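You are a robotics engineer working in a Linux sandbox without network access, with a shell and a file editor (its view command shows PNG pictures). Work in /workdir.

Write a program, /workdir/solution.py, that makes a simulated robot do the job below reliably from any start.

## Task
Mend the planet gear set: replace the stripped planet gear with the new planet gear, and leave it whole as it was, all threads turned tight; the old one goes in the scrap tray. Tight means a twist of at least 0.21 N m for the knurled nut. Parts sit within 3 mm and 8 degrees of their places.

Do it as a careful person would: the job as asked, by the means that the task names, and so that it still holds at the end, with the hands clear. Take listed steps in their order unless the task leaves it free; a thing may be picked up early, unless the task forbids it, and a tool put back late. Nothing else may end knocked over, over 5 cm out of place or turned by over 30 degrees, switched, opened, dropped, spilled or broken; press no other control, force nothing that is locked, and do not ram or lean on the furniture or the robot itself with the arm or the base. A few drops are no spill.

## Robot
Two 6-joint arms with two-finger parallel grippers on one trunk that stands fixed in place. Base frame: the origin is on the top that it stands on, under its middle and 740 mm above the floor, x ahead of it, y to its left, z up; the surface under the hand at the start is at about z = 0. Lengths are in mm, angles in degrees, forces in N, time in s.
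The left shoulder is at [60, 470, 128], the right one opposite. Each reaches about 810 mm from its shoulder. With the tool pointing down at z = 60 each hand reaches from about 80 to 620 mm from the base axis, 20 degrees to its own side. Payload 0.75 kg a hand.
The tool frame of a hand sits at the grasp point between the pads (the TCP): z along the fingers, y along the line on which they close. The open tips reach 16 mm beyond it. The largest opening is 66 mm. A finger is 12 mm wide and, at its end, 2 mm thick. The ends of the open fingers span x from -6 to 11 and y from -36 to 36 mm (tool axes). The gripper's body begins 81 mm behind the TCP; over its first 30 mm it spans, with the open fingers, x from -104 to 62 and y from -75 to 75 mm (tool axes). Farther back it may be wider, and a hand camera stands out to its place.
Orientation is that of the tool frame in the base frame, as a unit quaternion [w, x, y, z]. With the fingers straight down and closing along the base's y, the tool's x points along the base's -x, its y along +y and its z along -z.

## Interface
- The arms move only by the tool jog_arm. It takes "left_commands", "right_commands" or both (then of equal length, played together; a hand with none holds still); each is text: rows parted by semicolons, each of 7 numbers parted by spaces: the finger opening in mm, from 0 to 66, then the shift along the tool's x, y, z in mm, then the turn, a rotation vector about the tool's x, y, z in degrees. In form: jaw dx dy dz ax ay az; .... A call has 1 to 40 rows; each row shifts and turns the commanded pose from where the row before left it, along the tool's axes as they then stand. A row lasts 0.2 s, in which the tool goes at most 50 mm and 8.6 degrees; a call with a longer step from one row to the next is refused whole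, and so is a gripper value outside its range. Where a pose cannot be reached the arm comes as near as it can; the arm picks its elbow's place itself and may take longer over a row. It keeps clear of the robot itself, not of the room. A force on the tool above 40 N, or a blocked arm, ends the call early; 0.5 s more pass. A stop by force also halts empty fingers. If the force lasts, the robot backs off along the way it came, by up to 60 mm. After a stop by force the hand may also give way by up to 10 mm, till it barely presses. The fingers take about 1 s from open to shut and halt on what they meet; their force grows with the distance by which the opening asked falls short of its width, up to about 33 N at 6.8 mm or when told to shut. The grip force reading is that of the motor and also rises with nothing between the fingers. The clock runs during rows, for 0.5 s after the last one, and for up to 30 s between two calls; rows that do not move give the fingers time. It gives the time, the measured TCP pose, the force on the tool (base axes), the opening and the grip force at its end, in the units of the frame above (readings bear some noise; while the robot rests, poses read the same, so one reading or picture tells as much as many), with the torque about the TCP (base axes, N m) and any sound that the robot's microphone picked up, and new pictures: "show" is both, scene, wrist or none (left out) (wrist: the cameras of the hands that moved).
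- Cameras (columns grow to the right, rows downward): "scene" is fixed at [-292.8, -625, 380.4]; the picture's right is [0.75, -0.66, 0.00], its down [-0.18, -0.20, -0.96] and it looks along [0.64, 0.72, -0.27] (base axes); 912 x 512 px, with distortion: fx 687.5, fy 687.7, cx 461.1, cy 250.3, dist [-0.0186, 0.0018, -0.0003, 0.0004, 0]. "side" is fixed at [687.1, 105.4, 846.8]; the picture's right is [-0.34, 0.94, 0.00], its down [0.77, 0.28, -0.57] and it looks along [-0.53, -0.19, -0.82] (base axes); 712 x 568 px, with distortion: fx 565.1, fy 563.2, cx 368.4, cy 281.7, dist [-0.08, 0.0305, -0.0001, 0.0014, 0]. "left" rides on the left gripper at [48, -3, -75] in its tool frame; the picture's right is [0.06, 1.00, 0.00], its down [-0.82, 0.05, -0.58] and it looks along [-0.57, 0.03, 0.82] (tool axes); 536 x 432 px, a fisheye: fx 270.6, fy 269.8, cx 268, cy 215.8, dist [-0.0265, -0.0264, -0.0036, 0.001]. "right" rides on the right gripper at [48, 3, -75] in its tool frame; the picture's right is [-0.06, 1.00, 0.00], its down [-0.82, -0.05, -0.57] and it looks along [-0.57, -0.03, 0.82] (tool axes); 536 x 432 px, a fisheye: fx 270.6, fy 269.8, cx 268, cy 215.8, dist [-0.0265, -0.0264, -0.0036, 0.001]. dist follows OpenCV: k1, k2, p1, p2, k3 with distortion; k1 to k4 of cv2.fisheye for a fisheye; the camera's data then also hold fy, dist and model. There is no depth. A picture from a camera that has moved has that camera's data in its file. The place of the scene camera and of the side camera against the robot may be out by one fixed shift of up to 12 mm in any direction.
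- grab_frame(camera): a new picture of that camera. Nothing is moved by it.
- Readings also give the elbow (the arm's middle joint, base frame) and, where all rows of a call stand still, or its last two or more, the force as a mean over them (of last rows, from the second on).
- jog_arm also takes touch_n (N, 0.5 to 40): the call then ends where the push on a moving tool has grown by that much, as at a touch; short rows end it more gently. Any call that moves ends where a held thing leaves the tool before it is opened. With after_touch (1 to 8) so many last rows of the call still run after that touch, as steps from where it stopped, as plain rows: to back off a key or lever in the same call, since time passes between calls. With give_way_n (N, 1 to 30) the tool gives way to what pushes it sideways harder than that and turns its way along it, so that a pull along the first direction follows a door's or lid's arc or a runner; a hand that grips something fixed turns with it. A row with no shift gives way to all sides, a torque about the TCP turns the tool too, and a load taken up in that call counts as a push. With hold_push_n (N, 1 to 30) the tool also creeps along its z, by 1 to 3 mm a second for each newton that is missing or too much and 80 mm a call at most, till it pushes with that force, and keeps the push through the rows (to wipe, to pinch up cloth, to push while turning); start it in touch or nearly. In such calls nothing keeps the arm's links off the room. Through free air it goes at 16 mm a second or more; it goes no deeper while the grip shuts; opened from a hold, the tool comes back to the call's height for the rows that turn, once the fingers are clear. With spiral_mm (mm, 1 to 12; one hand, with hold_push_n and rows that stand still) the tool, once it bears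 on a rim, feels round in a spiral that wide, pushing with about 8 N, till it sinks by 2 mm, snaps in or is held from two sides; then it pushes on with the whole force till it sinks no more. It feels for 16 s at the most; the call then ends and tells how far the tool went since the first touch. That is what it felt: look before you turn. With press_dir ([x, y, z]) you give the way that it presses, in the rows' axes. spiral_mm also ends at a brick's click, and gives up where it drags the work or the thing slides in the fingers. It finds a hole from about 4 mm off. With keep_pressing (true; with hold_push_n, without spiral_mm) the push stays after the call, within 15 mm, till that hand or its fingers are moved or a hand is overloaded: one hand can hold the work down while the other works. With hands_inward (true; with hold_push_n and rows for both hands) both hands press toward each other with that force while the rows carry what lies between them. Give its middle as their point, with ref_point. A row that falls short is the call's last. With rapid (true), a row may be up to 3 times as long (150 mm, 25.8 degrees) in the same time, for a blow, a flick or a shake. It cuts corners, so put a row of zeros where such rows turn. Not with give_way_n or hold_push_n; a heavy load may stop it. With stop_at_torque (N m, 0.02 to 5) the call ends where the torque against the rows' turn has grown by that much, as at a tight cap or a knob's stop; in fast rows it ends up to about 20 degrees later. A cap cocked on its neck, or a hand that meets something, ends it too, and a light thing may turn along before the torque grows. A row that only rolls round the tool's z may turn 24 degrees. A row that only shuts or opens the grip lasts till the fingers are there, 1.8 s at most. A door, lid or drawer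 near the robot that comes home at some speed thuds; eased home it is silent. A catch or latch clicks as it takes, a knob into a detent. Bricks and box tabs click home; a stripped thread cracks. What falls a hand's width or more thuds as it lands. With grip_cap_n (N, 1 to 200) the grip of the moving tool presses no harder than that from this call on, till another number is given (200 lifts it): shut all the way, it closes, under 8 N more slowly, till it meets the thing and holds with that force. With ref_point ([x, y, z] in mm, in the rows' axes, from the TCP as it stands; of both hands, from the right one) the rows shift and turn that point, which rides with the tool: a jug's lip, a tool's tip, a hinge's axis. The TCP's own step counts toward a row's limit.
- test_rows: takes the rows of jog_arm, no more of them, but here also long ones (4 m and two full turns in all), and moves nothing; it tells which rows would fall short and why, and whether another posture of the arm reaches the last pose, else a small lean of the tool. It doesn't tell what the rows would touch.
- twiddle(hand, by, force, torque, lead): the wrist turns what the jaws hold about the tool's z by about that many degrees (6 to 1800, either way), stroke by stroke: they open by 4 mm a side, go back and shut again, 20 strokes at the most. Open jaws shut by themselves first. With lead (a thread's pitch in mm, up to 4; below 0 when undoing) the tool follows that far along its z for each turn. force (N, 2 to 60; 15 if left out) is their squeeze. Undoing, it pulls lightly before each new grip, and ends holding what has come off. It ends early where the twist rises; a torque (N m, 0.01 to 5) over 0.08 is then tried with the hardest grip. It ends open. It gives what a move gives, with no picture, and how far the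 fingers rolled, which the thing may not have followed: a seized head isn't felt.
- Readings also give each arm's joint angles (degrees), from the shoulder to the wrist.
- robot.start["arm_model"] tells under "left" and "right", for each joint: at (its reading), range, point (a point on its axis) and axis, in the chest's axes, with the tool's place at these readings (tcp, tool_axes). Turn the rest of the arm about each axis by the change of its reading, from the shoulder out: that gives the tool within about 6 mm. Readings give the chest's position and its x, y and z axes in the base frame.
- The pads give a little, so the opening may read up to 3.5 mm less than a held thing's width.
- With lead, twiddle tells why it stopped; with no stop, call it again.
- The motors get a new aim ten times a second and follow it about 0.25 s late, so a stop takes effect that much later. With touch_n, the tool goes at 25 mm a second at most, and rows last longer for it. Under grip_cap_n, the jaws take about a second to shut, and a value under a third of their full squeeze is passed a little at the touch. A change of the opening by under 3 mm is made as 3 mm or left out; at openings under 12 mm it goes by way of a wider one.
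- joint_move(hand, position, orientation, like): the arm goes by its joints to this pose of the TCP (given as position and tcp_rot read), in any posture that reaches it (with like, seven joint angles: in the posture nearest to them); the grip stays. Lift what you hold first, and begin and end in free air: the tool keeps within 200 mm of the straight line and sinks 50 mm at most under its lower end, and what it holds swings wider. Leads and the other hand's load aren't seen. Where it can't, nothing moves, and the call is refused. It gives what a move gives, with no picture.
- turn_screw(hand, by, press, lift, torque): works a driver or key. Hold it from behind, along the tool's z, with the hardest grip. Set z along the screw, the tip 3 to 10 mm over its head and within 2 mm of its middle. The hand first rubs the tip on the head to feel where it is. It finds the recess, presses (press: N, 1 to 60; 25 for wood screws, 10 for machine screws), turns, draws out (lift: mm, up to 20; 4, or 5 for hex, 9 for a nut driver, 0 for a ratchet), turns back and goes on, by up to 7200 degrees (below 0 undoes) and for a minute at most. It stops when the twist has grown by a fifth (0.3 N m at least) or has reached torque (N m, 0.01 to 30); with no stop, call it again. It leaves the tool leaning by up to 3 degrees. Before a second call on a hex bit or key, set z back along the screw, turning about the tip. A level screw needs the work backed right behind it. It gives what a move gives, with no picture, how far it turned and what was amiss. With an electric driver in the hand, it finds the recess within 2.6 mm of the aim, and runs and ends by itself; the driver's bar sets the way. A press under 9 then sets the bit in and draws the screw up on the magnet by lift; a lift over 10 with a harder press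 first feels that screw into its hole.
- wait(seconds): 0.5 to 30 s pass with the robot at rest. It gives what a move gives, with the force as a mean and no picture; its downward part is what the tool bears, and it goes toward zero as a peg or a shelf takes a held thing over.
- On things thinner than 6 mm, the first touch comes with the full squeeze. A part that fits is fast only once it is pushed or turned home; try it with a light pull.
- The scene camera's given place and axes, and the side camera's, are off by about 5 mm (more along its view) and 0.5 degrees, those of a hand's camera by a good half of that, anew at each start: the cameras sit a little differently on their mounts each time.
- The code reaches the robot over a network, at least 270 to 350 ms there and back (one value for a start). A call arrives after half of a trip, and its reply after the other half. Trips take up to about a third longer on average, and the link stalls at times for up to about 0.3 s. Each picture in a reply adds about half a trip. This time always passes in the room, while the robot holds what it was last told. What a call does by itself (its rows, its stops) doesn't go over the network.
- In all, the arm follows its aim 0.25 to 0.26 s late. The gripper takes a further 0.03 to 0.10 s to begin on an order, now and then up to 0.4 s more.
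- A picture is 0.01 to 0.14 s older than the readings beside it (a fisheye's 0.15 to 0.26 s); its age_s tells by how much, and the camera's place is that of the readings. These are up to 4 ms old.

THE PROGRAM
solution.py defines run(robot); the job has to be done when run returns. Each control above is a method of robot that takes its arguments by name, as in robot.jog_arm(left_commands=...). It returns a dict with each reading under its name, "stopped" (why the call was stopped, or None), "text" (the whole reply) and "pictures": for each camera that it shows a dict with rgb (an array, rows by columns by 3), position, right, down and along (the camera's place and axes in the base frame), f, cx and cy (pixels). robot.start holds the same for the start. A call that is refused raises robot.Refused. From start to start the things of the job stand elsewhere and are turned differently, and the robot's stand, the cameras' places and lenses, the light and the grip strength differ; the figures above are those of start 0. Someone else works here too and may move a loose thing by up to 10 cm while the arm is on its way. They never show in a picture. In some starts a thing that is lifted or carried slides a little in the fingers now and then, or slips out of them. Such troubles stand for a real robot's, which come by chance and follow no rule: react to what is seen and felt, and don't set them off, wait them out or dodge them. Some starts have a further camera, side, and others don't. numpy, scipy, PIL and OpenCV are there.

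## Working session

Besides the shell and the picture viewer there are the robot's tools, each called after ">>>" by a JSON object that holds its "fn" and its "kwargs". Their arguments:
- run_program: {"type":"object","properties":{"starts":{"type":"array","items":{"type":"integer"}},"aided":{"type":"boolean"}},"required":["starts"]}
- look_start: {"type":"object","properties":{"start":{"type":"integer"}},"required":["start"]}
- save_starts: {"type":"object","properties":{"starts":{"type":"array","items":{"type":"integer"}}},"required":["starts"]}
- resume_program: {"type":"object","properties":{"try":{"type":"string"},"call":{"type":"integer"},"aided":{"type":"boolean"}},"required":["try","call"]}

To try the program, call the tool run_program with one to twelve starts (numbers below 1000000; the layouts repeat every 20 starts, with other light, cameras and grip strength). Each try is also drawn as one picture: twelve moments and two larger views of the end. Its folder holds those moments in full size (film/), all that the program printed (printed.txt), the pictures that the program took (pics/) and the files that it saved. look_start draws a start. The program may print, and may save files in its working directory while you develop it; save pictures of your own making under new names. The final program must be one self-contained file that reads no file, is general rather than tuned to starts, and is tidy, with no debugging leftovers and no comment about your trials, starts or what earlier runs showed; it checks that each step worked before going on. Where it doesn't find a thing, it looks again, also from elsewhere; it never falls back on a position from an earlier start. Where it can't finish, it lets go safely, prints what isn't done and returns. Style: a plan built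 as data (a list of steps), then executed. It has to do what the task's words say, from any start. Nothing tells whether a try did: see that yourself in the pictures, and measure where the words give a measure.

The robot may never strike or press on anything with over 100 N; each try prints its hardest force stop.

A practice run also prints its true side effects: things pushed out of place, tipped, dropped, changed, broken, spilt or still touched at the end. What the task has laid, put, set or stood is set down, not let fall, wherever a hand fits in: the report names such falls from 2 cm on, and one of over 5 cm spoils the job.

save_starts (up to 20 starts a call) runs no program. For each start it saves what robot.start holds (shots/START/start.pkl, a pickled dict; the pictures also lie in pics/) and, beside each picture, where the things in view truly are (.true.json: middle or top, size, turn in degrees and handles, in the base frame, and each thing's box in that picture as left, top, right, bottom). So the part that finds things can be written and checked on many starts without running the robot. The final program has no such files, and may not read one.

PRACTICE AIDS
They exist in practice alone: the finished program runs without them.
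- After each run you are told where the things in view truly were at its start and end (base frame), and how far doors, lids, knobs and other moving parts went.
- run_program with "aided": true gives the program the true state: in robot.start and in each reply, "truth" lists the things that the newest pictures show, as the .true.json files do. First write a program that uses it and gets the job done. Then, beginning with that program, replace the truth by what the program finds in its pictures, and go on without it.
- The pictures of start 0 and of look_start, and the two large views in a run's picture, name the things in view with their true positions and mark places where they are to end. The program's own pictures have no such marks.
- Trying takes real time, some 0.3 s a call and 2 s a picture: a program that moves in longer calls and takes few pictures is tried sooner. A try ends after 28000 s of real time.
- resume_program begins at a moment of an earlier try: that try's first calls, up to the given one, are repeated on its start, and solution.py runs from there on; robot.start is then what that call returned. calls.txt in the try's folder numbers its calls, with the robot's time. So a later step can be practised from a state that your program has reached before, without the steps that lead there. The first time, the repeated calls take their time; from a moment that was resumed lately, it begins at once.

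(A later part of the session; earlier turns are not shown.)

View /tmp/a.png

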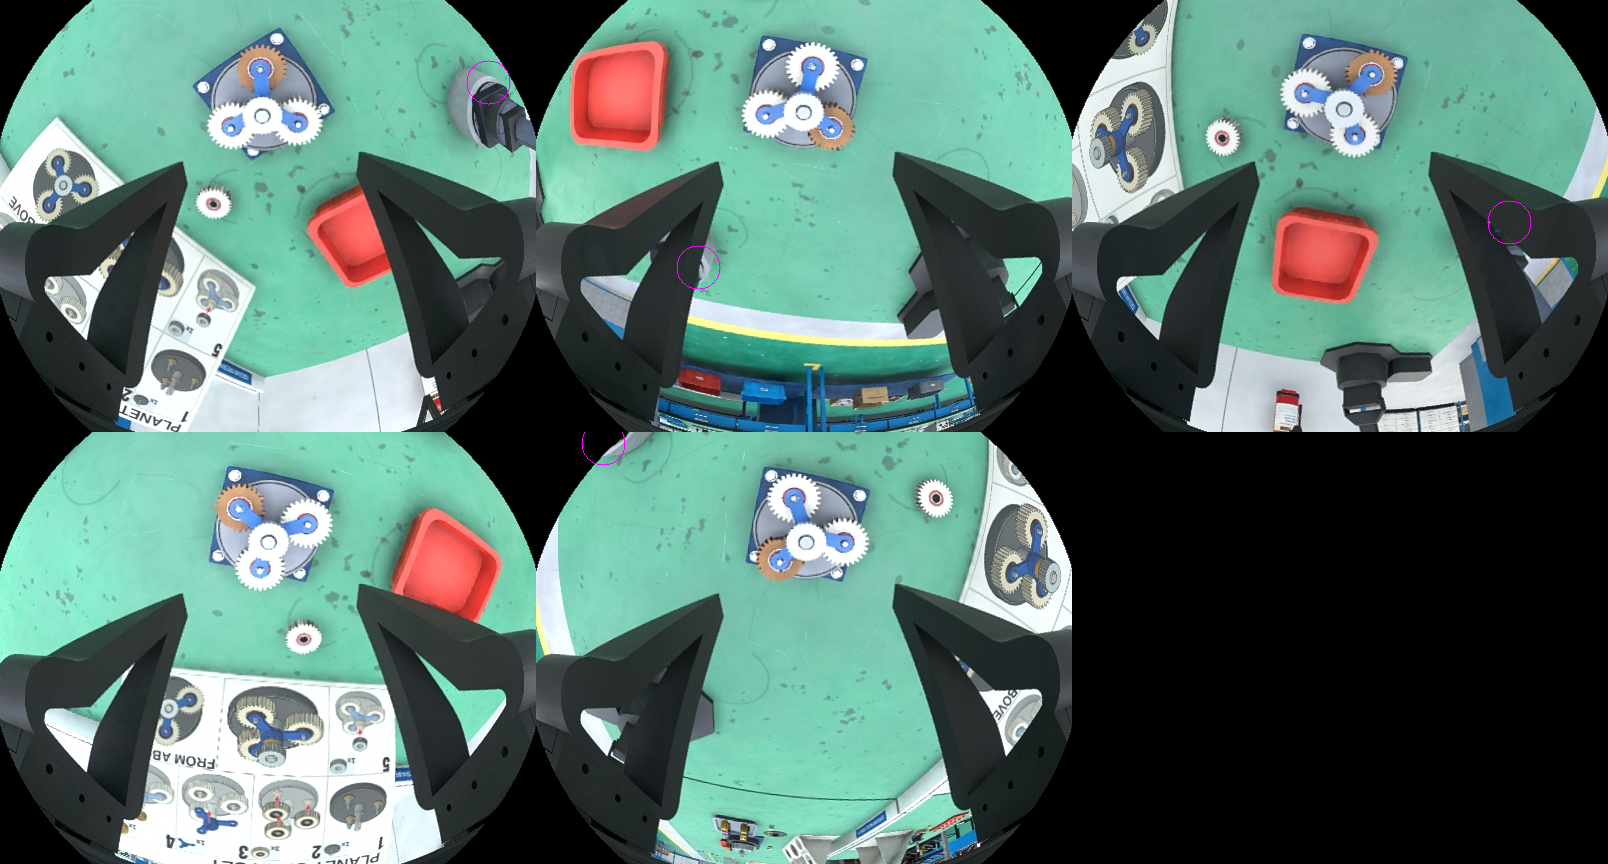

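```bash
cd /workdir && wc -l src/*.py dev/rec.py && cat build.sh && cat src/a_geom.py src/b_model.py
```

```text
  107 src/a_geom.py
  186 src/b_model.py
  278 src/c_vision.py
  241 src/d_arm.py
  685 src/e_job.py
   75 dev/rec.py
 1572 total
cd /workdir; cat src/a_geom.py src/b_model.py src/c_vision.py src/d_arm.py src/e_job.py dev/rec.py $1 > solution.py
"""Mends a planet gear set: strips it down, swaps the stripped gear for the new one and builds it up again.

The parts are found and followed by laying simple solid models on the pictures. The gear set on its
bolted-down base also serves as the landmark against which the arms' readings are corrected.
Lengths are in mm and angles in degrees; a pose is a 4 x 4 matrix in the base frame.
"""
import itertools
from collections import namedtuple
from functools import cached_property

import cv2
import numpy as np
from numpy.linalg import inv, norm
from scipy.ndimage import binary_opening, distance_transform_edt, gaussian_filter1d, maximum_filter
from scipy.spatial.transform import Rotation

# ---------------------------------------------------------------- geometry


def frame(rotation=np.eye(3), position=(0, 0, 0)):
    pose = np.eye(4)
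    pose[:3, :3], pose[:3, 3] = rotation, position
    return pose


def shift(x=0.0, y=0.0, z=0.0):
    return frame(position=(x, y, z))


def raised(pose, by):
    return shift(z=by) @ pose


def at_height(pose, height):
    return raised(pose, height - pose[2, 3])


def turn(vector):
    return Rotation.from_rotvec(np.array(vector, float), degrees=True).as_matrix()


def turn_of(rotation):
    return Rotation.from_matrix(rotation[:3, :3]).as_rotvec(degrees=True)


def yawed(angle):
    return frame(turn((0, 0, angle)))


def pitched(angle):
    return frame(turn((0, angle, 0)))


def yaw_of(pose):
    return np.degrees(np.arctan2(-pose[0, 1], pose[1, 1]))


def tilt_of(pose):
    return np.degrees(np.arccos(min(1.0, abs(pose[2, 2]))))


def levelled(pose):
    return shift(*pose[:3, 3]) @ yawed(yaw_of(pose))


def bearing(vector):
    return np.degrees(np.arctan2(vector[1], vector[0]))


def wrap(angle, period=360.0):
    return (angle + period / 2) % period - period / 2


def carry(pose, points):
    return np.asarray(points, float) @ pose[:3, :3].T + pose[:3, 3]


def nudged(pose, step):
    """The pose shifted by step[:3] and turned about its own origin by step[3:]."""
    return frame(turn(step[3:]) @ pose[:3, :3], pose[:3, 3] + step[:3])


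def gap(goal, pose):
    """The step that nudges pose onto goal."""
    return np.r_[goal[:3, 3] - pose[:3, 3], turn_of(goal[:3, :3] @ pose[:3, :3].T)]


def spread(doubts, pose=np.eye(4)):
    """The covariance of a step that is in doubt by so much along and about the axes of a pose."""
    axes = np.kron(np.eye(2), pose[:3, :3])
    return axes * np.square(doubts) @ axes.T


def apart(one, other):
    """The level distance between two poses."""
    return norm(one[:2, 3] - other[:2, 3])


def unit(vectors):
    return vectors / (norm(vectors, axis=-1, keepdims=True) + 1e-9)


def round_about(angles):
    """Level unit vectors at these angles (radians)."""
    return np.stack([np.cos(angles), np.sin(angles)], -1)


# ---------------------------------------------------------------- the parts

# Rough colours: only the direction of the change from one surface to the next is used.
PAINT = {
    "bench": (100, 155, 120), "plate": (40, 62, 92), "steel": (205, 205, 205), "race": (87, 87, 87),
    "carrier": (105, 102, 102), "black": (20, 20, 22), "flank": (30, 48, 40), "seal": (170, 50, 40),
    "cream": (230, 220, 198), "cream teeth": (100, 115, 90), "brown": (145, 85, 40), "brown teeth": (50, 60, 40),
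    "blue": (55, 100, 175), "navy": (30, 55, 100), "gold": (190, 145, 40), "brass": (130, 95, 15),
    "nut": (135, 132, 135), "knurl": (100, 140, 115), "bore": (70, 100, 85), "red": (170, 50, 40),
}
# Hues that the pixels are sorted into, as the logarithms of red and of blue over green.
TINTS = {"green": (-0.45, -0.23), "pale": (0.03, -0.06), "blue": (-0.48, 0.38), "yellow": (0.22, -0.8),
         "brown": (0.42, -0.47), "red": (0.75, -0.15)}

# An upright cylinder (size: its radius) or block (size: half its length and width, and its turn).
Solid = namedtuple("Solid", "x y size foot top face wall toothed", defaults=(None, False))
PIN_CIRCLE = 34.0
PIN_ANGLES = (0, 120, 240)
PINS = PIN_CIRCLE * round_about(np.radians(PIN_ANGLES))
TEETH = 28
TOOTH_RADII = (22.5, 21.0, 19.3)  # at the tip, halfway up and at the root
TRAY_RIM = (64.5, 79.5, 35.0)  # half its width, half its length, its height
TRAY_FLOOR = (52.0, 67.0, 4.0)


def mark(x, y, radius, height, paint, layer=1):
    """A patch on a top face; higher layers cover lower ones."""
    return Solid(x, y, radius, height, height + 0.01 * layer, paint)


def placed(solids, x, y, z):
    return [s._replace(x=s.x + x, y=s.y + y, foot=s.foot + z, top=s.top + z) for s in solids]


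def carrier_solids():
    solids = [Solid(0, 0, (55.8, 55.8, 0), 0, 8.1, "plate", "plate"), Solid(0, 0, 40, 8.1, 32, "black", "black"),
              Solid(0, 0, 49, 32, 44.4, "carrier", "flank"),
              mark(0, 0, 47, 44.4, "black"), mark(0, 0, 45.4, 44.4, "carrier", 2),
              Solid(0, 0, 8.5, 44.4, 61, None), Solid(0, 0, 6, 61, 94, None)]
    for x, y in itertools.product((-46, 46), repeat=2):
        solids += [Solid(x, y, 6.4, 8.1, 9.3, "steel", "plate"), Solid(x, y, 4.6, 9.3, 13, None)]
    for x, y in PINS:
        solids += [Solid(x, y, 8.1, 44.4, 46, "gold", "carrier"),
                   Solid(x, y, 4, 46, 59.5, None), Solid(x, y, 2.5, 59.5, 66.5, None)]
    return solids


def gear_solids(paint, toothed=True):
    return [Solid(0, 0, TOOTH_RADII[0 if toothed else 1], 0, 14, paint, paint + " teeth", toothed),
            mark(0, 0, 10.86, 14, "race"), mark(0, 0, 9.29, 14, "seal", 2), mark(0, 0, 6.93, 14, "race", 3)]


def retainer_solids():
    solids = [Solid(0, 0, 12, 0, 12, "blue", "navy"), mark(0, 0, 6.5, 12, None)]
    for (x, y), angle in zip(PINS, PIN_ANGLES):
        solids += [Solid(x / 2, y / 2, (PIN_CIRCLE / 2, 6.05, angle), 0, 3, "blue", "navy"),
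                   Solid(x, y, 7.85, 0, 3, "blue", "navy"), mark(x, y, 3.2, 3, None)]
    return solids


def collar_solids():
    return [Solid(0, 0, 10.3, 0.7, 9.5, "brass", "brass"), mark(0, 0, 6.5, 9.5, None)]


def nut_solids():
    return [Solid(0, 0, 14.75, 0, 11, "nut", "knurl"), mark(0, 0, 6.25, 11, "bore")]


def gear_set_solids():
    gears = [solid for x, y in PINS for solid in placed(gear_solids("cream", False), x, y, 46)]
    stack = placed(retainer_solids(), 0, 0, 61) + placed(collar_solids(), 0, 0, 73) + placed(nut_solids(), 0, 0, 84)
    return carrier_solids() + gears + stack


def tray_solids():
    solids = [Solid(0, 0, (*TRAY_FLOOR[:2], 0), 0, TRAY_FLOOR[2], "red", "red")]
    for side, (reach, half, foot, top) in itertools.product((-1, 1), ((54, 1, 4, 32), (64.5, 4.5, 32, 35))):
        solids += [Solid(side * (reach - half), 0, (half, reach + 12, 0), foot, top, "red", "red"),
                   Solid(0, side * (reach + 15 - half), (reach - 3, half, 0), foot, top, "red", "red")]
    return solids


class Shape:
    """Solids that move as one, with points along their rims. A paint of None hides but is not looked for."""

    def __init__(self, solids):
        self.solids = solids
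        self.height = max(s.top for s in solids)
        self.toothed = solids[0].toothed
        self.paints = np.array([[PAINT.get(p, (np.nan,) * 3) for p in (s.wall, s.face)] for s in solids])
        rims = [(np.c_[xy, np.full(len(xy), z)], np.c_[out, np.zeros(len(xy))],
                 np.full(len(xy), index), np.full(len(xy), upper))
                for index, solid in enumerate(solids) if solid.face
                for xy, out in [self.outline(solid)]
                for z, upper in ((solid.top, 1), (solid.foot, 0)) if upper or (solid.wall and not solid.toothed)]
        self.points, self.outward, self.owner, self.upper = map(np.concatenate, zip(*rims))
        self.radius = norm(self.points[:, :2], axis=1).max()

    @staticmethod
    def outline(solid):
        """Points round a solid, seen from above, and the outward direction at each."""
        middle = np.array([solid.x, solid.y])
        if solid.toothed:
            tip, half, root = TOOTH_RADII
            radius, lean = np.tile([(tip, half, root, half), (0, 1.2, 0, -1.2)], TEETH)
            angles = np.linspace(0, 2 * np.pi, 4 * TEETH, endpoint=False)
            return radius[:, None] * round_about(angles), round_about(angles + lean)
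        if np.isscalar(solid.size):
            out = round_about(np.linspace(0, 2 * np.pi, 12 * int(1.4 + solid.size / 5.3), endpoint=False))
            return middle + solid.size * out, out
        half, axes = solid.size[:2], turn((0, 0, solid.size[2]))[:2, :2].T
        sides = [(middle + sign * half[k] * axes[k] + along * half[1 - k] * axes[1 - k], sign * axes[k])
                 for k in (0, 1) for sign in (-1, 1) for along in np.linspace(-0.9, 0.9, int(half[1 - k] / 1.83))]
        return tuple(map(np.array, zip(*sides)))

    def hit(self, eye, rays):
        """For each ray: how far off it meets this shape, which solid, and whether on its top."""
        def slab(low, high, start, way):
            a, b = (low - start) / (way + 1e-12), (high - start) / (way + 1e-12)
            return np.minimum(a, b), np.maximum(a, b)

        flat = rays[:, :2]
        square = (flat ** 2).sum(1) + 1e-18
        ranges, tops = [], []
        for solid in self.solids:
            start = eye[:2] - (solid.x, solid.y)
            if np.isscalar(solid.size):
                middle = -(flat @ start) / square
                chord = middle ** 2 - (start @ start - solid.size ** 2) / square
                half = np.sign(chord) * np.sqrt(abs(chord))
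                enter, leave = middle - half, middle + half
            else:
                axes = turn((0, 0, solid.size[2]))[:2, :2].T
                (a, b), (c, d) = (slab(-h, h, start @ axis, flat @ axis) for h, axis in zip(solid.size, axes))
                enter, leave = np.maximum(a, c), np.minimum(b, d)
            above, below = slab(solid.foot, solid.top, eye[2], rays[:, 2])
            first = np.maximum(enter, above)
            ranges.append(np.where((first < np.minimum(leave, below)) & (first > 0), first, np.inf))
            tops.append(above > enter)
            if solid.toothed:
                x, y = (start + flat * above[:, None]).T
                phase = abs(wrap(np.arctan2(y, x) * TEETH / (2 * np.pi), 1))
                tops[-1] &= np.hypot(x, y) < np.interp(phase, (0.12, 0.25, 0.33), TOOTH_RADII)
        which, each = np.argmin(ranges, 0), np.arange(len(rays))
        return np.array(ranges)[which, each], which, np.array(tops)[which, each].astype(int)


# How a thing looks: its shape, the hues of its main face, and the turn after which it looks the same again.
Looks = namedtuple("Looks", "shape tints period")
SOUND_GEAR = Looks(Shape(gear_solids("cream")), ("pale",), 360 / TEETH)
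LOOKS = {
    "gear set": Looks(Shape(gear_set_solids()), ("blue",), 360),
    "carrier": Looks(Shape(carrier_solids()), ("blue",), 360),
    "second gear": SOUND_GEAR, "third gear": SOUND_GEAR, "new gear": SOUND_GEAR,
    "old gear": Looks(Shape(gear_solids("brown")), ("brown", "yellow"), 360 / TEETH),
    "retainer": Looks(Shape(retainer_solids()), ("blue",), 120),
    "collar": Looks(Shape(collar_solids()), ("yellow", "brown"), 0),
    "nut": Looks(Shape(nut_solids()), ("pale",), 0),
    "tray": Looks(Shape(tray_solids()), ("red",), 180),
}

# How a part is handled: the height of its seat, the top of the pin or stud that it slides on, its width in
# the fingers, how far over its foot the fingertips hold it, and how far along the tool's x its axis then lies.
Part = namedtuple("Part", "seat entry width tips offset")
GEAR = Part(46.0, 67.0, 43.0, 3.0, 2.0)
PARTS = {"old gear": GEAR, "new gear": GEAR, "retainer": Part(61.0, 96.0, 23.0, 5.0, 2.0),
         "collar": Part(73.5, 96.0, 20.0, 2.0, 2.0), "nut": Part(83.3, 96.0, 29.0, 2.0, 0.0)}
THREAD_PITCH = 1.5
THREAD_START = 92.3  # the height of the nut's foot where its thread takes hold

# A finger's outline as the hand's camera sees it (tool axes, y from the pad outward).
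FINGER = np.array([(17.2, 21.7, -30), (7.9, 2.15, 16), (7.9, 0, 16), (-1.9, 0, 16), (-18.6, 4.6, -30)])
FINGER_ROOT = np.array([(-32, 8, -66), (0, 60, -66), (28, 60, -40), (22, 22, -36)])
# Cuts through a finger: z, from x, to x, thickness.
FINGER_CUTS = ((16, -3, 9, 2), (6, -6, 11, 7), (-10, -12, 14, 14), (-30, -19, 18, 22), (-50, -28, 26, 42))


def hand_points(opening):
    """Points on the underside of the hand, in tool axes."""
    fingers = [(x, side * (opening / 2 + y), z) for z, back, front, thick in FINGER_CUTS for side in (1, -1)
               for x in np.linspace(back, front, 4) for y in np.linspace(0, thick, 3)]
    camera = itertools.product((30, 50, 70), (-20, 0, 20), (-60,))
    body = itertools.product(np.linspace(-104, 62, 9), np.linspace(-75, 75, 9), (-81,))
    return np.array([*fingers, *camera, *body], float)
```

```bash
cd /workdir && cat src/c_vision.py
```

```text
# ---------------------------------------------------------------- seeing

Edges = namedtuple("Edges", "points tangents contrast")
Fit = namedtuple("Fit", "pose support count covariance")


class View:
    """One picture and its lens."""

    def __init__(self, picture):
        self.rgb = picture["rgb"].astype(np.float32)
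        self.focal = np.array([picture["f"], picture.get("fy", picture["f"])])
        self.centre = np.array([picture["cx"], picture["cy"]])
        self.dist = np.array(picture.get("dist", np.zeros(5)), float)
        self.fisheye = picture.get("model") == "fisheye"
        axes = np.c_[picture["right"], picture["down"], picture["along"]]
        self.pose = frame(Rotation.from_matrix(axes).as_matrix(), picture["position"])
        self.open = np.zeros(self.rgb.shape[:2], np.uint8)
        self.open[3:-3, 3:-3] = 1
        if self.fisheye:
            rows, columns = np.indices(self.open.shape)
            self.open[np.hypot(columns - self.centre[0], rows - self.centre[1]) > 0.97 * self.centre[0]] = 0

    def bend(self, angle):
        """Distance from the picture's middle, in focal lengths, of a ray at this angle to the axis."""
        if self.fisheye:
            return angle * np.polyval(np.r_[self.dist[3::-1], 1], angle ** 2)
        slope = np.tan(np.minimum(angle, 0.9))
        return slope * np.polyval(np.r_[self.dist[[4, 1, 0]], 1], slope ** 2)

    def pixels(self, points):
        seen = carry(inv(self.pose), points)
        off = np.hypot(seen[..., :1], seen[..., 1:2]) + 1e-9
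        angle = np.minimum(np.arctan2(off, seen[..., 2:]), 1.45)
        return self.centre + self.focal * seen[..., :2] * (self.bend(angle) / off)

    def rays(self, pixels):
        flat = (pixels - self.centre) / self.focal
        angles = np.linspace(0, 1.45 if self.fisheye else 0.9, 800)
        angle = np.interp(norm(flat, axis=-1, keepdims=True), self.bend(angles), angles)
        return np.concatenate([unit(flat) * np.sin(angle), np.cos(angle)], -1) @ self.pose[:3, :3].T

    def ground(self, pixels, height):
        """Where these pixels lie on a level plane."""
        rays, eye = self.rays(np.asarray(pixels, float)), self.pose[:3, 3]
        return eye + rays * (height - eye[2]) / np.minimum(rays[..., 2:], -1e-3)

    def pixel_size(self, point):
        return norm(point - self.pose[:3, 3]) / self.focal[0]

    def sample(self, pixels, image):
        grid = pixels.astype(np.float32).reshape(len(pixels), -1, 2)
        blend = cv2.INTER_NEAREST if image.dtype == np.uint8 else cv2.INTER_LINEAR
        return cv2.remap(image, grid, None, blend).reshape(pixels.shape[:-1] + image.shape[2:])

    def shows(self, pixels):
        return self.sample(pixels, self.open) > 0

    def hide_fingers(self, tool, opening):
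        for side in (1, -1):
            outline = (np.r_[FINGER, FINGER_ROOT, FINGER[:1]] + (0, opening / 2, 0)) * (1, side, 1)
            dense = np.concatenate([np.linspace(a, b, 6) for a, b in zip(outline, outline[1:])])
            polygon = [self.pixels(carry(tool, dense)).round().astype(np.int32)]
            cv2.fillPoly(self.open, polygon, 0)
            cv2.polylines(self.open, polygon, True, 0, 7)

    @cached_property
    def hues(self):
        """Each pixel's place in TINTS, or -1 where it is too dark; the bench shows the colour cast."""
        smooth = cv2.GaussianBlur(self.rgb, (0, 0), 0.8) + 8
        tint = np.log(smooth[..., ::2] / smooth[..., 1:2])
        bench = (norm(tint - TINTS["green"], axis=2) < 0.25) & (smooth[..., 1] > 70)
        if bench.any():
            tint = tint - np.median(tint[bench], axis=0) + TINTS["green"]
        hues = np.argmin([norm(tint - centre, axis=2) for centre in TINTS.values()], axis=0)
        return np.where(smooth.max(2) < np.where(hues < 2, 68, 36), -1, hues)

    def tinted(self, *tints):
        return np.isin(self.hues, [list(TINTS).index(tint) for tint in tints]) * self.open

    @cached_property
    def slopes(self):
        """The picture's change along its rows and its columns, evened out in strength."""
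        blurred = cv2.GaussianBlur(self.rgb, (0, 0), 1.5)
        slopes = [cv2.Sobel(blurred, cv2.CV_32F, *order, scale=1 / 8) for order in ((1, 0), (0, 1))]
        size = np.sqrt((slopes[0] ** 2 + slopes[1] ** 2).sum(2, keepdims=True)) + 5
        return [slope / size * self.open[..., None] for slope in slopes]

    def trace(self, pixels, scene):
        """What each pixel shows of a list of (shape, pose): the entry, its solid, top or not, the colour."""
        rays, count = self.rays(pixels), len(pixels)
        nearest, paint = np.full(count, np.inf), np.tile(np.array(PAINT["bench"], float), (count, 1))
        entry, solid, upper = np.full((3, count), -1)
        for index, (shape, pose) in enumerate(scene):
            reach, which, top = shape.hit(carry(inv(pose), self.pose[:3, 3]), rays @ pose[:3, :3])
            won = reach < nearest
            nearest[won], entry[won], solid[won], upper[won] = reach[won], index, which[won], top[won]
            paint[won] = shape.paints[which[won], top[won]]
        return entry, solid, upper, paint

    def across(self, points, tangents):
        """Pixels of points on an edge, and the edge's normals there."""
        pixels = self.pixels(points)
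        return pixels, unit((self.pixels(points + 0.1 * tangents) - pixels)[:, ::-1] * (-1, 1))

    def phased(self, shape, pose):
        """The pose, for a gear turned so that its teeth fall on those in the picture."""
        if not shape.toothed:
            return pose
        angles = np.linspace(0, 2 * np.pi, 6 * TEETH, endpoint=False)
        ring = np.c_[TOOTH_RADII[1] * round_about(angles), np.full(len(angles), shape.height)]
        pixels = self.pixels(carry(pose, ring))
        red = self.sample(pixels, self.rgb)[:, 0]
        wave = (red - gaussian_filter1d(red, 4, mode="wrap")) * self.shows(pixels) @ np.exp(1j * TEETH * angles)
        return pose @ yawed(np.angle(wave, deg=True) / TEETH)

    def edges(self, wanted, others):
        """The rims of the wanted (shape, pose) entries that should show, and the change of colour at each."""
        wanted = [(shape, self.phased(shape, pose)) for shape, pose in wanted]
        rims = [(carry(pose, shape.points), np.cross((0, 0, 1), shape.outward) @ pose[:3, :3].T,
                 np.full(len(shape.owner), index), shape.owner, shape.upper)
                for index, (shape, pose) in enumerate(wanted)]
        points, tangents, entry, owner, upper = map(np.concatenate, zip(*rims))
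        pixels, normals = self.across(points, tangents)
        traced = self.trace(np.concatenate([pixels + k * normals for k in (-0.2, -1.0, 1.0)]), wanted + others)
        own, inside, outside = zip(*(np.split(t, 3) for t in traced))
        contrast = np.nan_to_num(outside[3] - inside[3])
        keep = (own[0] == entry) & (own[1] == owner) & (own[2] == upper) & (norm(contrast, axis=1) > 35)
        keep &= ((inside[2] == upper) | (upper == 0)) & self.shows(pixels)
        return Edges(points[keep], tangents[keep], unit(contrast[keep]))

    def scan(self, edges, reach):
        """Looks across each edge, up to reach pixels; gives the three best places and their strengths."""
        pixels, normals = self.across(edges.points, edges.tangents)
        ticks = np.arange(-int(2 * reach) - 5, int(2 * reach) + 6)
        grid = (pixels[:, None, None] + normals[:, None, None] * ticks[:, None, None] / 2
                + (normals[:, ::-1] * (1, -1))[:, None, None] * np.linspace(-1, 1, 3)[:, None])
        profile = (self.sample(grid, self.rgb).mean(2) * edges.contrast[:, None]).sum(2)
        slope = gaussian_filter1d(profile, 1.4, axis=1, order=1)
        before, here, after = slope[:, 3:-5], slope[:, 4:-4], slope[:, 5:-3]
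        offset = (ticks[4:-4] + 0.5 * (before - after) / np.minimum(before - 2 * here + after, -1e-6)) / 2
        peaks = np.where((here >= before) & (here > after) & (here > 1.2) & (abs(offset) < reach + 1), here, 0)
        best = np.argsort(-peaks, axis=1)[:, :3]
        strength, offset = np.take_along_axis(peaks, best, 1), np.take_along_axis(offset, best, 1)
        places = (pixels * normals).sum(1)[:, None] + np.where(strength > 0, offset, 1e3)
        return normals, places, strength / (strength[:, :1] + 1.5)

    def search(self, edges, pose, span, yaws=(0,), heights=(0,)):
        """The level shift (up to span mm), turn and lift of a pose under which its edges match best."""
        if len(edges.points) < 12:
            return pose
        points, tangents, contrast = (values[::1 + len(values) // 200] for values in edges)
        pitch = max(2.2 * self.pixel_size(points.mean(0)), span / 60)
        ticks = pitch * np.arange(-int(span / pitch), int(span / pitch) + 1)
        shifts = np.array([(x, y, 0) for x in ticks for y in ticks if np.hypot(x, y) <= span])
        best = (-np.inf, pose)
        for yaw, height in itertools.product(yaws, heights):
            turned = nudged(pose, np.r_[0, 0, height, 0, 0, yaw])
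            moved = carry(turned @ inv(pose), points)
            normals = self.across(moved, tangents @ turn((0, 0, yaw)).T)[1]
            pixels = self.pixels(moved + shifts[:, None])
            match = sum(np.einsum("spc,pc->sp", self.sample(pixels, slope), contrast * normals[:, [k]])
                        for k, slope in enumerate(self.slopes))
            score = (match * abs(match)).mean(1)
            if score.max() > best[0]:
                best = (score.max(), shift(*shifts[score.argmax()]) @ turned)
        return best[1]

    def align(self, edges_at, start, expected, doubt, reaches=(6, 4, 2.5, 2)):
        """Moves a pose till its edges lie on the picture's; doubt (a covariance) ties it to the expected one."""
        pose, prior = start, inv(doubt)
        for reach in reaches:
            edges = edges_at(pose)
            if len(edges.points) < 10:
                return Fit(expected, 0.0, 0, doubt)
            normals, places, strength = self.scan(edges, reach)
            own = carry(inv(pose), edges.points)

            def along(candidate):
                return (self.pixels(carry(candidate, own)) * normals).sum(1)

            slopes = np.array([along(nudged(pose, 0.05 * e)) - along(pose) for e in np.eye(6)]).T / 0.05
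            for width in np.geomspace(0.7 * reach, max(0.6, 0.25 * reach), 6):
                misses = places - along(pose)[:, None]
                weights = strength / (1 + (misses / width) ** 2) ** 2
                miss, weight = (np.take_along_axis(a, weights.argmax(1)[:, None], 1)[:, 0] for a in (misses, weights))
                weighted = slopes.T * weight / 0.8 ** 2
                firmness = weighted @ slopes + prior
                pose = nudged(pose, np.linalg.solve(firmness, weighted @ miss + prior @ gap(expected, pose)))
        good = abs(miss) < 1
        self.debug = (self.pixels(carry(pose, own)), normals, miss, good)  # DEV
        return Fit(pose, good.mean(), good.sum(), inv(firmness))

    def likeness(self, looks, pose, others):
        """From 0 to 1: how far a thing's face has its hue here, and the bench around it that of the bench."""
        outline = self.pixels(carry(pose, looks.shape.points * (1.3, 1.3, 1)))
        pixels = np.array(list(itertools.product(*np.linspace(outline.min(0), outline.max(0), 40).T)))
        entry, _, _, paint = self.trace(pixels, [(looks.shape, pose)] + others)
        if (entry == 0).sum() < 0.5 * (self.trace(pixels, [(looks.shape, pose)])[0] == 0).sum():
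            return 0.0
        face = self.shows(pixels) & (entry == 0) & (paint == looks.shape.paints[0, 1]).all(1)
        bench = self.shows(pixels) & (entry < 0)
        hued, green = (self.sample(pixels, self.tinted(*tints)) for tints in (looks.tints, ["green"]))
        return min(hued[face].sum() / (face.sum() + 5), 1.3 * (green[bench].sum() + 60) / (bench.sum() + 60))

    def patches(self, looks, others):
        """Where on the bench there are patches of a thing's hue and of about its size, the likeliest first."""
        hued = self.tinted(*looks.tints)
        hued[hued > 0] = self.trace(np.argwhere(hued)[:, ::-1], others)[0] < 0
        stats, middles = cv2.connectedComponentsWithStats(hued)[2:]
        found = []
        for (_, _, width, height, area), middle in zip(stats[1:], middles[1:]):
            place = self.ground(middle, looks.shape.solids[0].top * 0.8)
            share = max(width, height) * self.pixel_size(place) / (2 * looks.shape.radius)
            if area > 15 and 0.25 < share < 2.5 and place[0] > -50 and norm(place) < 700:
                found.append((abs(np.log(share)), tuple(place[:2])))
        return [place for _, place in sorted(found)[:10]]

    def recognise(self, looks, guess, span, others):
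        """The pose of a thing that lies level within span mm of the guess, or None."""
        def edges_at(pose):
            return self.edges([(looks.shape, pose)], others)

        twists = np.unique(min(looks.period, 30) * np.linspace(-0.4, 0.4, 5))
        fits = []
        for yaw in np.arange(0, max(looks.period, 1), 30):
            start = guess @ yawed(wrap(yaw, max(looks.period, 1)))
            start = self.search(edges_at(start), start, span, twists)
            fits.append(self.align(edges_at, start, start, spread((10, 10, 1.5, 0.7, 0.7, 10)), (4, 2.5, 2)))
            if fits[-1].support > 0.85 and fits[-1].count > 40:
                break
        fit = max(fits, key=lambda f: f.support * f.count / (f.count + 10))
        if fit.support > 0.55 and fit.count >= 15 and self.likeness(looks, fit.pose, others) > 0.45:
            return levelled(fit.pose)
        return None

    def upended(self, looks, guess, others):
        """The pose of a round part that stands on its rim about where it would show if it lay at the guess, or None."""
        shape = looks.shape
        middle = self.ground(self.pixels(guess[:3, 3] + (0, 0, 0.8 * shape.height)), guess[2, 3] + shape.radius)
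        ticks = shape.radius * np.linspace(-1.6, 1.6, 40)
        pixels = self.pixels(middle + [(x, y, 0) for x in ticks for y in ticks if np.hypot(x, y) < ticks[-1]])
        free = self.shows(pixels) & (self.trace(pixels, others)[0] < 0)
        hued, ground = (self.sample(pixels, self.tinted(*tints)) for tints in (looks.tints, ["green", "red"]))
        votes, rays = 1.0 * hued - 2.0 * ground, self.rays(pixels)
        if free.mean() < 0.7 or ground.mean() < 0.4 or rays[:, 2].mean() > -0.6:
            return None

        def match(pose):
            """How well what faces up has the part's hue, and what lies around has not. Steep sides mirror the bench."""
            reach, which, face = shape.hit(carry(inv(pose), self.pose[:3, 3]), rays @ pose[:3, :3])
            inside = np.isfinite(reach)
            telling = free & (~inside | (which == 0) & (face == (tilt_of(pose) < 45)))
            seen, meant = votes[telling], inside[telling]
            return unit(seen - seen.mean()) @ unit(meant - meant.mean())

        def fitted(pose):
            for scale in 0.7 ** np.arange(9):
                pose = max((nudged(pose, np.r_[x * shape.radius / 3, y * shape.radius / 3, 0, 0, 0, 60 * yaw])
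                            for x, y, yaw in itertools.product((0, -scale, scale), repeat=3)),
                           key=lambda centred: match(centred @ shift(z=-shape.height / 2)))
            return pose @ shift(z=-shape.height / 2)

        on_rim, flat = fitted(shift(*middle) @ pitched(90)), fitted(raised(guess, shape.height / 2))
        self.match, self.flat = match(on_rim), match(flat)  # DEV
        return on_rim if match(on_rim) > max(0.78, match(flat)) else None


def finger_edges(tool, opening):
    points, tangents = [], []
    for side, (first, last, count) in itertools.product((1, -1), ((0, 1, 16), (2, 3, 8), (3, 4, 16))):
        a, b = (FINGER[[first, last]] + (0, opening / 2, 0)) * (1, side, 1)
        points += [a + (b - a) * k for k in np.linspace(0.15, 0.88, count)]
        tangents += [side * unit(b - a)] * count
    contrast = unit(np.subtract(PAINT["bench"], PAINT["black"]))
    return Edges(carry(tool, points), np.array(tangents) @ tool[:3, :3].T, np.tile(contrast, (len(points), 1)))
```

```bash
cd /workdir && cat src/d_arm.py && cat dev/rec.py
```

```text
# ---------------------------------------------------------------- the arms

DOWN = frame(np.diag([-1.0, 1.0, -1.0]))
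WIDE = 66.0
TIP = 16.0
ROLL_LIMIT = 160.0


class Trouble(Exception):
    """A step did not work out."""


class Chain:
    """The joints of one arm."""

    def __init__(self, start, hand):
        model, chest = start["arm_model"][hand], frame(np.transpose(start["chest axes"]), start["chest position"])
        self.used = [k for k, (low, high) in enumerate(model["range"]) if high > low]
        self.zero = np.array(model["at"])[self.used]
        self.points = carry(chest, model["point"])[self.used]
        self.axes = unit(np.array(model["axis"])[self.used] @ chest[:3, :3].T)
        self.tool = chest @ frame(np.transpose(model["tool_axes"]), model["tcp"])
        self.tool[:3, :3] = Rotation.from_matrix(self.tool[:3, :3]).as_matrix()
        self.shoulder, elbow, wrist = self.points[[1, 2, 4]]
        self.length = norm(elbow - self.shoulder) + norm(wrist - elbow)
        self.hand_length = norm(self.tool[:3, 3] - wrist)

    def forward(self, joints):
        """The tool's pose, and how it changes with each degree of each joint."""
        link, axes, points = np.eye(4), [], []
        for axis, point, rotation in zip(self.axes, self.points, turn(self.axes * (joints - self.zero)[:, None])):
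            axes.append(link[:3, :3] @ axis)
            points.append(carry(link, point))
            link = link @ frame(rotation, point - rotation @ point)
        tool = link @ self.tool
        return tool, np.c_[np.radians(np.cross(axes, tool[:3, 3] - points)), axes].T

    def inverse(self, pose, joints):
        for _ in range(80):
            tool, slopes = self.forward(joints)
            miss = gap(pose, tool)
            if abs(miss).max() < 0.005:
                return joints
            step = np.linalg.lstsq(slopes, miss, rcond=1e-4)[0]
            joints = joints + step / max(1, abs(step).max() / 10)
        raise Trouble("a place is out of the arm's reach")


class Arm:
    """One arm, with what it has learnt of its friction and of the error in its readings."""

    def __init__(self, robot, hand):
        self.robot, self.hand, self.chain = robot, hand, Chain(robot.start, hand)
        self.jaw = WIDE
        self.aim = None  # the commanded pose, where known
        self.mount = None  # the camera's pose in the tool frame
        self.sighting = None  # the readings when the tool's true pose was last seen
        self.lags = []
        self.errors, self.doubt = np.zeros(31), np.eye(31)
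        self.note(robot.start)

    def note(self, reply):
        w, x, y, z = reply[self.hand + "_tcp_rot"]
        self.reply, self.opening = reply, reply[self.hand + "_opening"]
        self.read = frame(Rotation.from_quat([x, y, z, w]).as_matrix(), reply[self.hand + "_position"])
        self.joints = self.chain.inverse(self.read, np.array(reply[self.hand + "_joint angles"])[self.chain.used])

    def error_terms(self, joints):
        """The readings' error is taken as a constant, joint offsets, a drift with position and a turn of it all."""
        tool, slopes = self.chain.forward(joints)
        offset = tool[:3, 3] - (200, 0, 100)
        drift = np.kron(offset / 100, np.diag([0.8] * 3 + [0.3] * 3))
        swing = np.r_[np.radians(np.cross((0, 0, 1), offset)), 0, 0, 1]
        return np.c_[np.diag([12.0] * 3 + [4.0] * 3), 0.7 * slopes, drift, swing]

    def learn(self, pose, covariance):
        """Takes in a sighting of where the tool truly is (a Kalman filter's update)."""
        if self.sighting is not None:
            self.doubt[:6, :6] += np.eye(6) * 0.05 ** 2 * (0.1 + norm(gap(self.read, self.sighting)) / 100)
        terms, noise = self.error_terms(self.joints), 6 * covariance + spread([0.15] * 3 + [0.12] * 3)
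        gain = self.doubt @ terms.T @ inv(terms @ self.doubt @ terms.T + noise)
        self.errors = self.errors + gain @ (gap(pose, self.read) - terms @ self.errors)
        self.doubt = self.doubt - gain @ terms @ self.doubt
        self.sighting = self.read

    @property
    def pose(self):
        return nudged(self.read, self.error_terms(self.joints) @ self.errors)

    @property
    def twist(self):
        """The torque against a clockwise turn, in N m."""
        return -self.read[:3, 2] @ self.reply[self.hand + "_torque"]

    def heading(self, pose):
        """The yaw of the hand there, with its wrist unrolled."""
        return bearing(pose[:3, 3] - self.chain.shoulder)

    def roll_at(self, pose):
        return wrap(yaw_of(pose) - self.heading(pose))

    def strain(self, pose):
        """The share of its length that the arm needs for this place, with the fingers down."""
        return norm(pose[:3, 3] + (0, 0, self.chain.hand_length) - self.chain.shoulder) / self.chain.length

    def reaches(self, pose):
        return self.strain(pose) < 0.965 and norm(pose[:2, 3] - self.chain.shoulder[:2]) > 160

    def joints_for(self, pose):
        joints = self.joints
        for _ in range(3):
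            joints = wrap(self.chain.inverse(nudged(pose, -self.error_terms(joints) @ self.errors), joints))
        return joints

    def stretch(self, joints):
        return norm((self.chain.forward(joints)[0][:3, 3] - self.chain.shoulder)[:2]) / 460

    @staticmethod
    def usual_lead(stretch):
        return np.array([(-0.2, -2.55 * stretch, -0.65, -0.07, -0.3, -0.2),
                         (0.2, 0.5 - 0.8 * stretch, 0.2, 0.07, 0.22, 0.2)])

    def lead(self, joints, ways):
        """How far each joint's command has to run ahead when it turns up (1), down (-1) or rests (0)."""
        stretch = self.stretch(joints)
        total, weight = np.zeros((2, 6)), np.full((2, 6), 0.4)
        for age, (then, turned, surplus) in enumerate(reversed(self.lags[-80:])):
            share = 0.93 ** age * np.exp(-0.5 * ((then - stretch) / 0.15) ** 2) * np.array([turned < 0, turned > 0])
            total, weight = total + share * surplus, weight + share
        down, up = self.usual_lead(stretch) + total / weight
        return (up + down) / 2 + ways * (up - down) / 2

    def relax(self):
        """Commands the pose at which the arm rests, so that it presses on nothing and the command is known."""
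        aim = self.chain.forward(self.joints + self.lead(self.joints, 0))[0]
        x, y, z, w = Rotation.from_matrix(aim[:3, :3]).as_quat()
        self.note(self.robot.joint_move(hand=self.hand, position=aim[:3, 3].tolist(), orientation=[w, x, y, z],
                                        like=self.reply[self.hand + "_joint angles"]))
        self.aim = aim
        self.went_through()

    def went_through(self):
        """False after a stop on torque; any other stop is trouble, and so is a row that fell short."""
        reason = "the arm cannot get there" if "out of reach" in self.reply["text"] else self.reply["stopped"]
        if reason:
            self.aim = None
            if "torque" not in reason:
                raise Trouble(reason)
        return not reason

    def commands(self, aims):
        """The rows that step the command through these poses."""
        steps = [inv(before) @ after for before, after in zip([self.aim, *aims], aims)]
        rows = [" ".join(f"{value:.4f}" for value in (self.jaw, *step[:3, 3], *turn_of(step))) for step in steps]
        return {self.hand + "_commands": "; ".join(rows)}

    def play(self, aims, rest=1, **options):
        """Goes through these poses, a row each, and rests for some more rows; says whether it got through."""
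        aims = aims + aims[-1:] * rest
        for first in range(0, len(aims), 40):
            batch = aims[first:first + 40]
            self.note(self.robot.jog_arm(**self.commands(batch), **options))
            self.aim = batch[-1]
            if not self.went_through():
                return False
        return True

    def is_allowed(self, goal):
        """Whether the robot would take the hand to this true pose, coming from above."""
        if self.aim is None:
            self.relax()
        ahead = shift(230, self.chain.shoulder[1] / 3, 200)
        aims = [ahead @ yawed(self.heading(ahead) + roll) @ DOWN
                for roll in np.linspace(self.roll_at(self.pose), self.roll_at(goal), 4)]
        aims.append(nudged(goal, gap(self.read, self.pose)))
        return "fall short" not in self.robot.test_rows(**self.commands(aims))["text"]

    def move(self, goal, pace=25.0, free=True):
        """Goes straight to a true pose, at pace mm a row. A free move touches nothing, and shows the friction."""
        if self.aim is None:
            self.relax()
        first, last = self.joints, self.joints_for(goal)
        start, end = (self.chain.forward(joints)[0][:3, 3] for joints in (first, last))
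        count = int(np.ceil(max(1.5 * norm(end - start) / pace, abs(last - first)[[0, 3, 5]].sum() / 4.5,
                                abs((last - first)[[1, 2, 4]].sum()) / 3, 2)))
        path = [first]
        for share in (1 - np.cos(np.linspace(0, np.pi, count + 1)[1:])) / 2:
            between = first + share * (last - first)
            rotation = self.chain.forward(between)[0][:3, :3]
            path.append(self.chain.inverse(frame(rotation, start + share * (end - start)), between))
        ways = np.clip(np.diff(path, axis=0) * count / 0.03, -1, 1)
        commands = [joints + self.lead(joints, way) for joints, way in zip(path, [ways[0], *ways])]
        self.play([self.chain.forward(joints)[0] for joints in commands])
        if free:
            way = np.trunc(ways[-1])
            turned = way * (((self.joints - first) * way > 0.08) | ((last - first) * way > 0.15))
            usual = self.usual_lead(self.stretch(last))
            surplus = commands[-1] - self.joints - np.where(turned > 0, usual[1], usual[0])
            self.lags.append((self.stretch(last), turned, np.clip(surplus, -1, 1)))

    def is_at(self, goal, within):
        miss = gap(goal, self.pose)
        return norm(miss[:2]) < within and abs(miss[2]) < 1.5 * within and norm(miss[3:5]) < 1.5 * within

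    def settle(self, goal, within=0.8):
        """Goes to a pose, and a few times again till it is this near."""
        for _ in range(4):
            self.move(goal, pace=8)
            if self.is_at(goal, within):
                break

    def roll(self, angle, rise=0.0, pace=22.0, **options):
        """Turns the last joint alone, anticlockwise from above; says whether it got there."""
        if self.aim is None:
            self.relax()
        joints = self.chain.inverse(raised(self.aim, rise), self.joints)
        way = np.eye(6)[5] * np.sign(self.chain.forward(joints)[1][5, 5])
        angles = np.linspace(0, angle, int(np.ceil(abs(angle) / pace)) + 1)
        return self.play([self.chain.forward(joints + way * a)[0] for a in angles], **options)

    def set_jaw(self, opening):
        if self.aim is None:
            self.relax()
        self.jaw = opening
        self.play([self.aim], rest=2)

    def view(self):
        """A picture from the hand. In the first one, the fingers show how the camera sits."""
        view = View(self.robot.grab_frame(camera=self.hand)["pictures"][self.hand])
        mount = self.mount
        if mount is None:
            fit = view.align(lambda tool: finger_edges(tool, self.opening), self.read, self.read,
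                             spread([3] * 3 + [0.25] * 3), (24, 18, 12, 6, 3, 2))
            mount = inv(self.read) @ view.pose
            if fit.support > 0.8:
                mount = self.mount = inv(fit.pose) @ view.pose
        view.pose = self.pose @ mount
        view.hide_fingers(self.pose, self.opening)
        return view




import pickle, traceback, functools
np.set_printoptions(suppress=True,linewidth=200,precision=1)
TN={'nut':'knurled nut','collar':'brass collar','retainer':'gear retainer','old gear':'stripped planet gear','new gear':'planet gear','tray':'scrap tray','gear set':'planet carrier'}
LOG=open('trace.txt','w')
class G: job=None;rec=None;shots=[];depth=0;c=None;part='nut'
def say(*a): print(len(G.rec.log),' '*G.depth+' '.join(' '.join(str(x).split()) for x in a),file=LOG,flush=True)
class Rec:
    def __init__(s,robot): s._r=robot;s.start=robot.start;s.Refused=robot.Refused;s.log=[]
    def __getattr__(s,n):
        def f(**k):
            try: r=getattr(s._r,n)(**k)
            except s.Refused as e:
                s.log.append((n,k,{}));say('REFUSED',n,e);raise
            s.log.append((n,k,r))
            extra=[l for l in r['text'].split('\n') if not l.startswith(('left_','right_','chest','time_s','taken','right joints','left joints','stops so far','every row is in'))]
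            if extra: say('##',n,extra)
            return r
        return f
def rel(p):
    j=G.job
    return p[:3,3]-(j.poses['carrier'][:3,3] if 'carrier' in j.poses else 0)
def tr(n):
    T=[t for t in next((l[2]['truth'] for l in G.rec.log[::-1] if l[2].get('truth')),[]) if t['name']==TN.get(n)]
    if n=='new gear': T=[t for t in T if min(norm(np.array(t['centre'])-G.c-[*PINS[k],53]) for k in (0,1))>4]
    return ' '.join(f"T{np.array(t['centre'])-G.c} y{t['yaw']:.0f} t{t['tilt']} f{t['foot_top_z'][0]:.0f}" for t in T)
def state():
    a=G.job.arm
    if not a: return ''
    return f"{a.hand[0]}{rel(a.pose)} y{yaw_of(a.pose):.0f} t{tilt_of(a.pose):.1f} o{a.opening} g{a.reply[a.hand+'_gripper_force']:.0f} F{np.array(a.reply[a.hand+'_contact_force']).round()} q{a.twist:.2f}"
def hook(cls,name,after=None,nest=False):
    old=getattr(cls,name)
    @functools.wraps(old)
    def f(self,*a,**k):
        if nest:
            say('>',name,*[x for x in a if isinstance(x,str)],'t=%.0f'%next((l[2]['time_s'] for l in G.rec.log[::-1] if 'time_s' in l[2]),0));G.depth+=1
            if a and isinstance(a[0],str): G.part=a[0]
        try: r=old(self,*a,**k)
        except Trouble as e:
            if nest: say('TROUBLE',name,e,state(),tr(G.part))
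            raise
        finally: G.depth-=nest
        if after: after(self,r,*a,**k)
        return r
    setattr(cls,name,f)
def after_look(j,v,*a,**k):
    f=getattr(j,'fit',None);j.fit=None
    G.shots.append(dict(call=len(G.rec.log),cam=v.pose,tool=j.arm.pose,opening=j.arm.opening,poses=dict(j.poses),mounted=set(j.mounted),load=j.load,hand=j.arm.hand,seats=dict(j.seats),hold=j.hold,first=j.first_hold))
    if f: say('look',gap(j.arm.pose,G.before),f'{f.support:.2f}',f.count)
_look=Job.look
def look(j,*a,**k): G.before=j.arm.pose;return _look(j,*a,**k)
Job.look=look
hook(Job,'look',after_look)
hook(Job,'spot',lambda j,r,n,v,*a:say('spot',n,r,*([rel(j.poses[n]),round(yaw_of(j.poses[n])),round(tilt_of(j.poses[n]))] if r else []),tr(n)))
hook(Job,'height_on_pin',lambda j,r,n,v:say('onpin',n,r is not None,gap(j.pinfit[0].pose,j.seats[n]),f'{j.pinfit[0].support:.2f} {j.pinfit[0].count} l{j.pinfit[1]:.2f}',tr(n)))
hook(Job,'watch_load',lambda j,r,v:say('load',gap(inv(j.arm.pose)@j.loadfit.pose,j.first_hold),rel(j.loadfit.pose),f'{j.loadfit.support:.2f}',j.loadfit.count,tr(j.load)))
hook(Arm,'move',lambda a,r,g,**k:say('move' if k.get('free',True) else 'push',state(),'miss',gap(a.pose,g)[:3],tr(G.job.load)))
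hook(Arm,'roll',lambda a,r,ang,*x,**k:say('roll',round(ang),r,state(),tr('nut')))
hook(Arm,'set_jaw',lambda a,r,o:say('jaw',round(o),state(),tr(G.part)))
for n in 'survey take_off scrap put_on screw_on tighten withdraw unload release pick_up lay_down slide_on unscrew run_down find'.split(): hook(Job,n,nest=n!='find')
PLAN=[s._replace(action=getattr(Job,s.action.__name__)) for s in PLAN]
REMEDIES=[s._replace(action=getattr(Job,s.action.__name__)) for s in REMEDIES]
_init=Job.__init__
def init(j,r): G.job=j;_init(j,r)
Job.__init__=init
_run=run
def run(robot):
    r=G.rec=Rec(robot)
    for t in robot.start.get('truth') or []:
        if t['name']=='planet carrier': G.c=np.array(t['centre'])*[1,1,0]
    try: _run(r)
    except Exception: print(traceback.format_exc());say(traceback.format_exc())
    pickle.dump((robot.start,r.log),open('log.pkl','wb'));pickle.dump(G.shots,open('shots.pkl','wb'))
    cv2.imwrite('map.png',np.clip(G.job.bench.heights(G.job.scene(),0)*2+30*~G.job.bench.bare,0,255).astype(np.uint8)[::-1,::-1])
```

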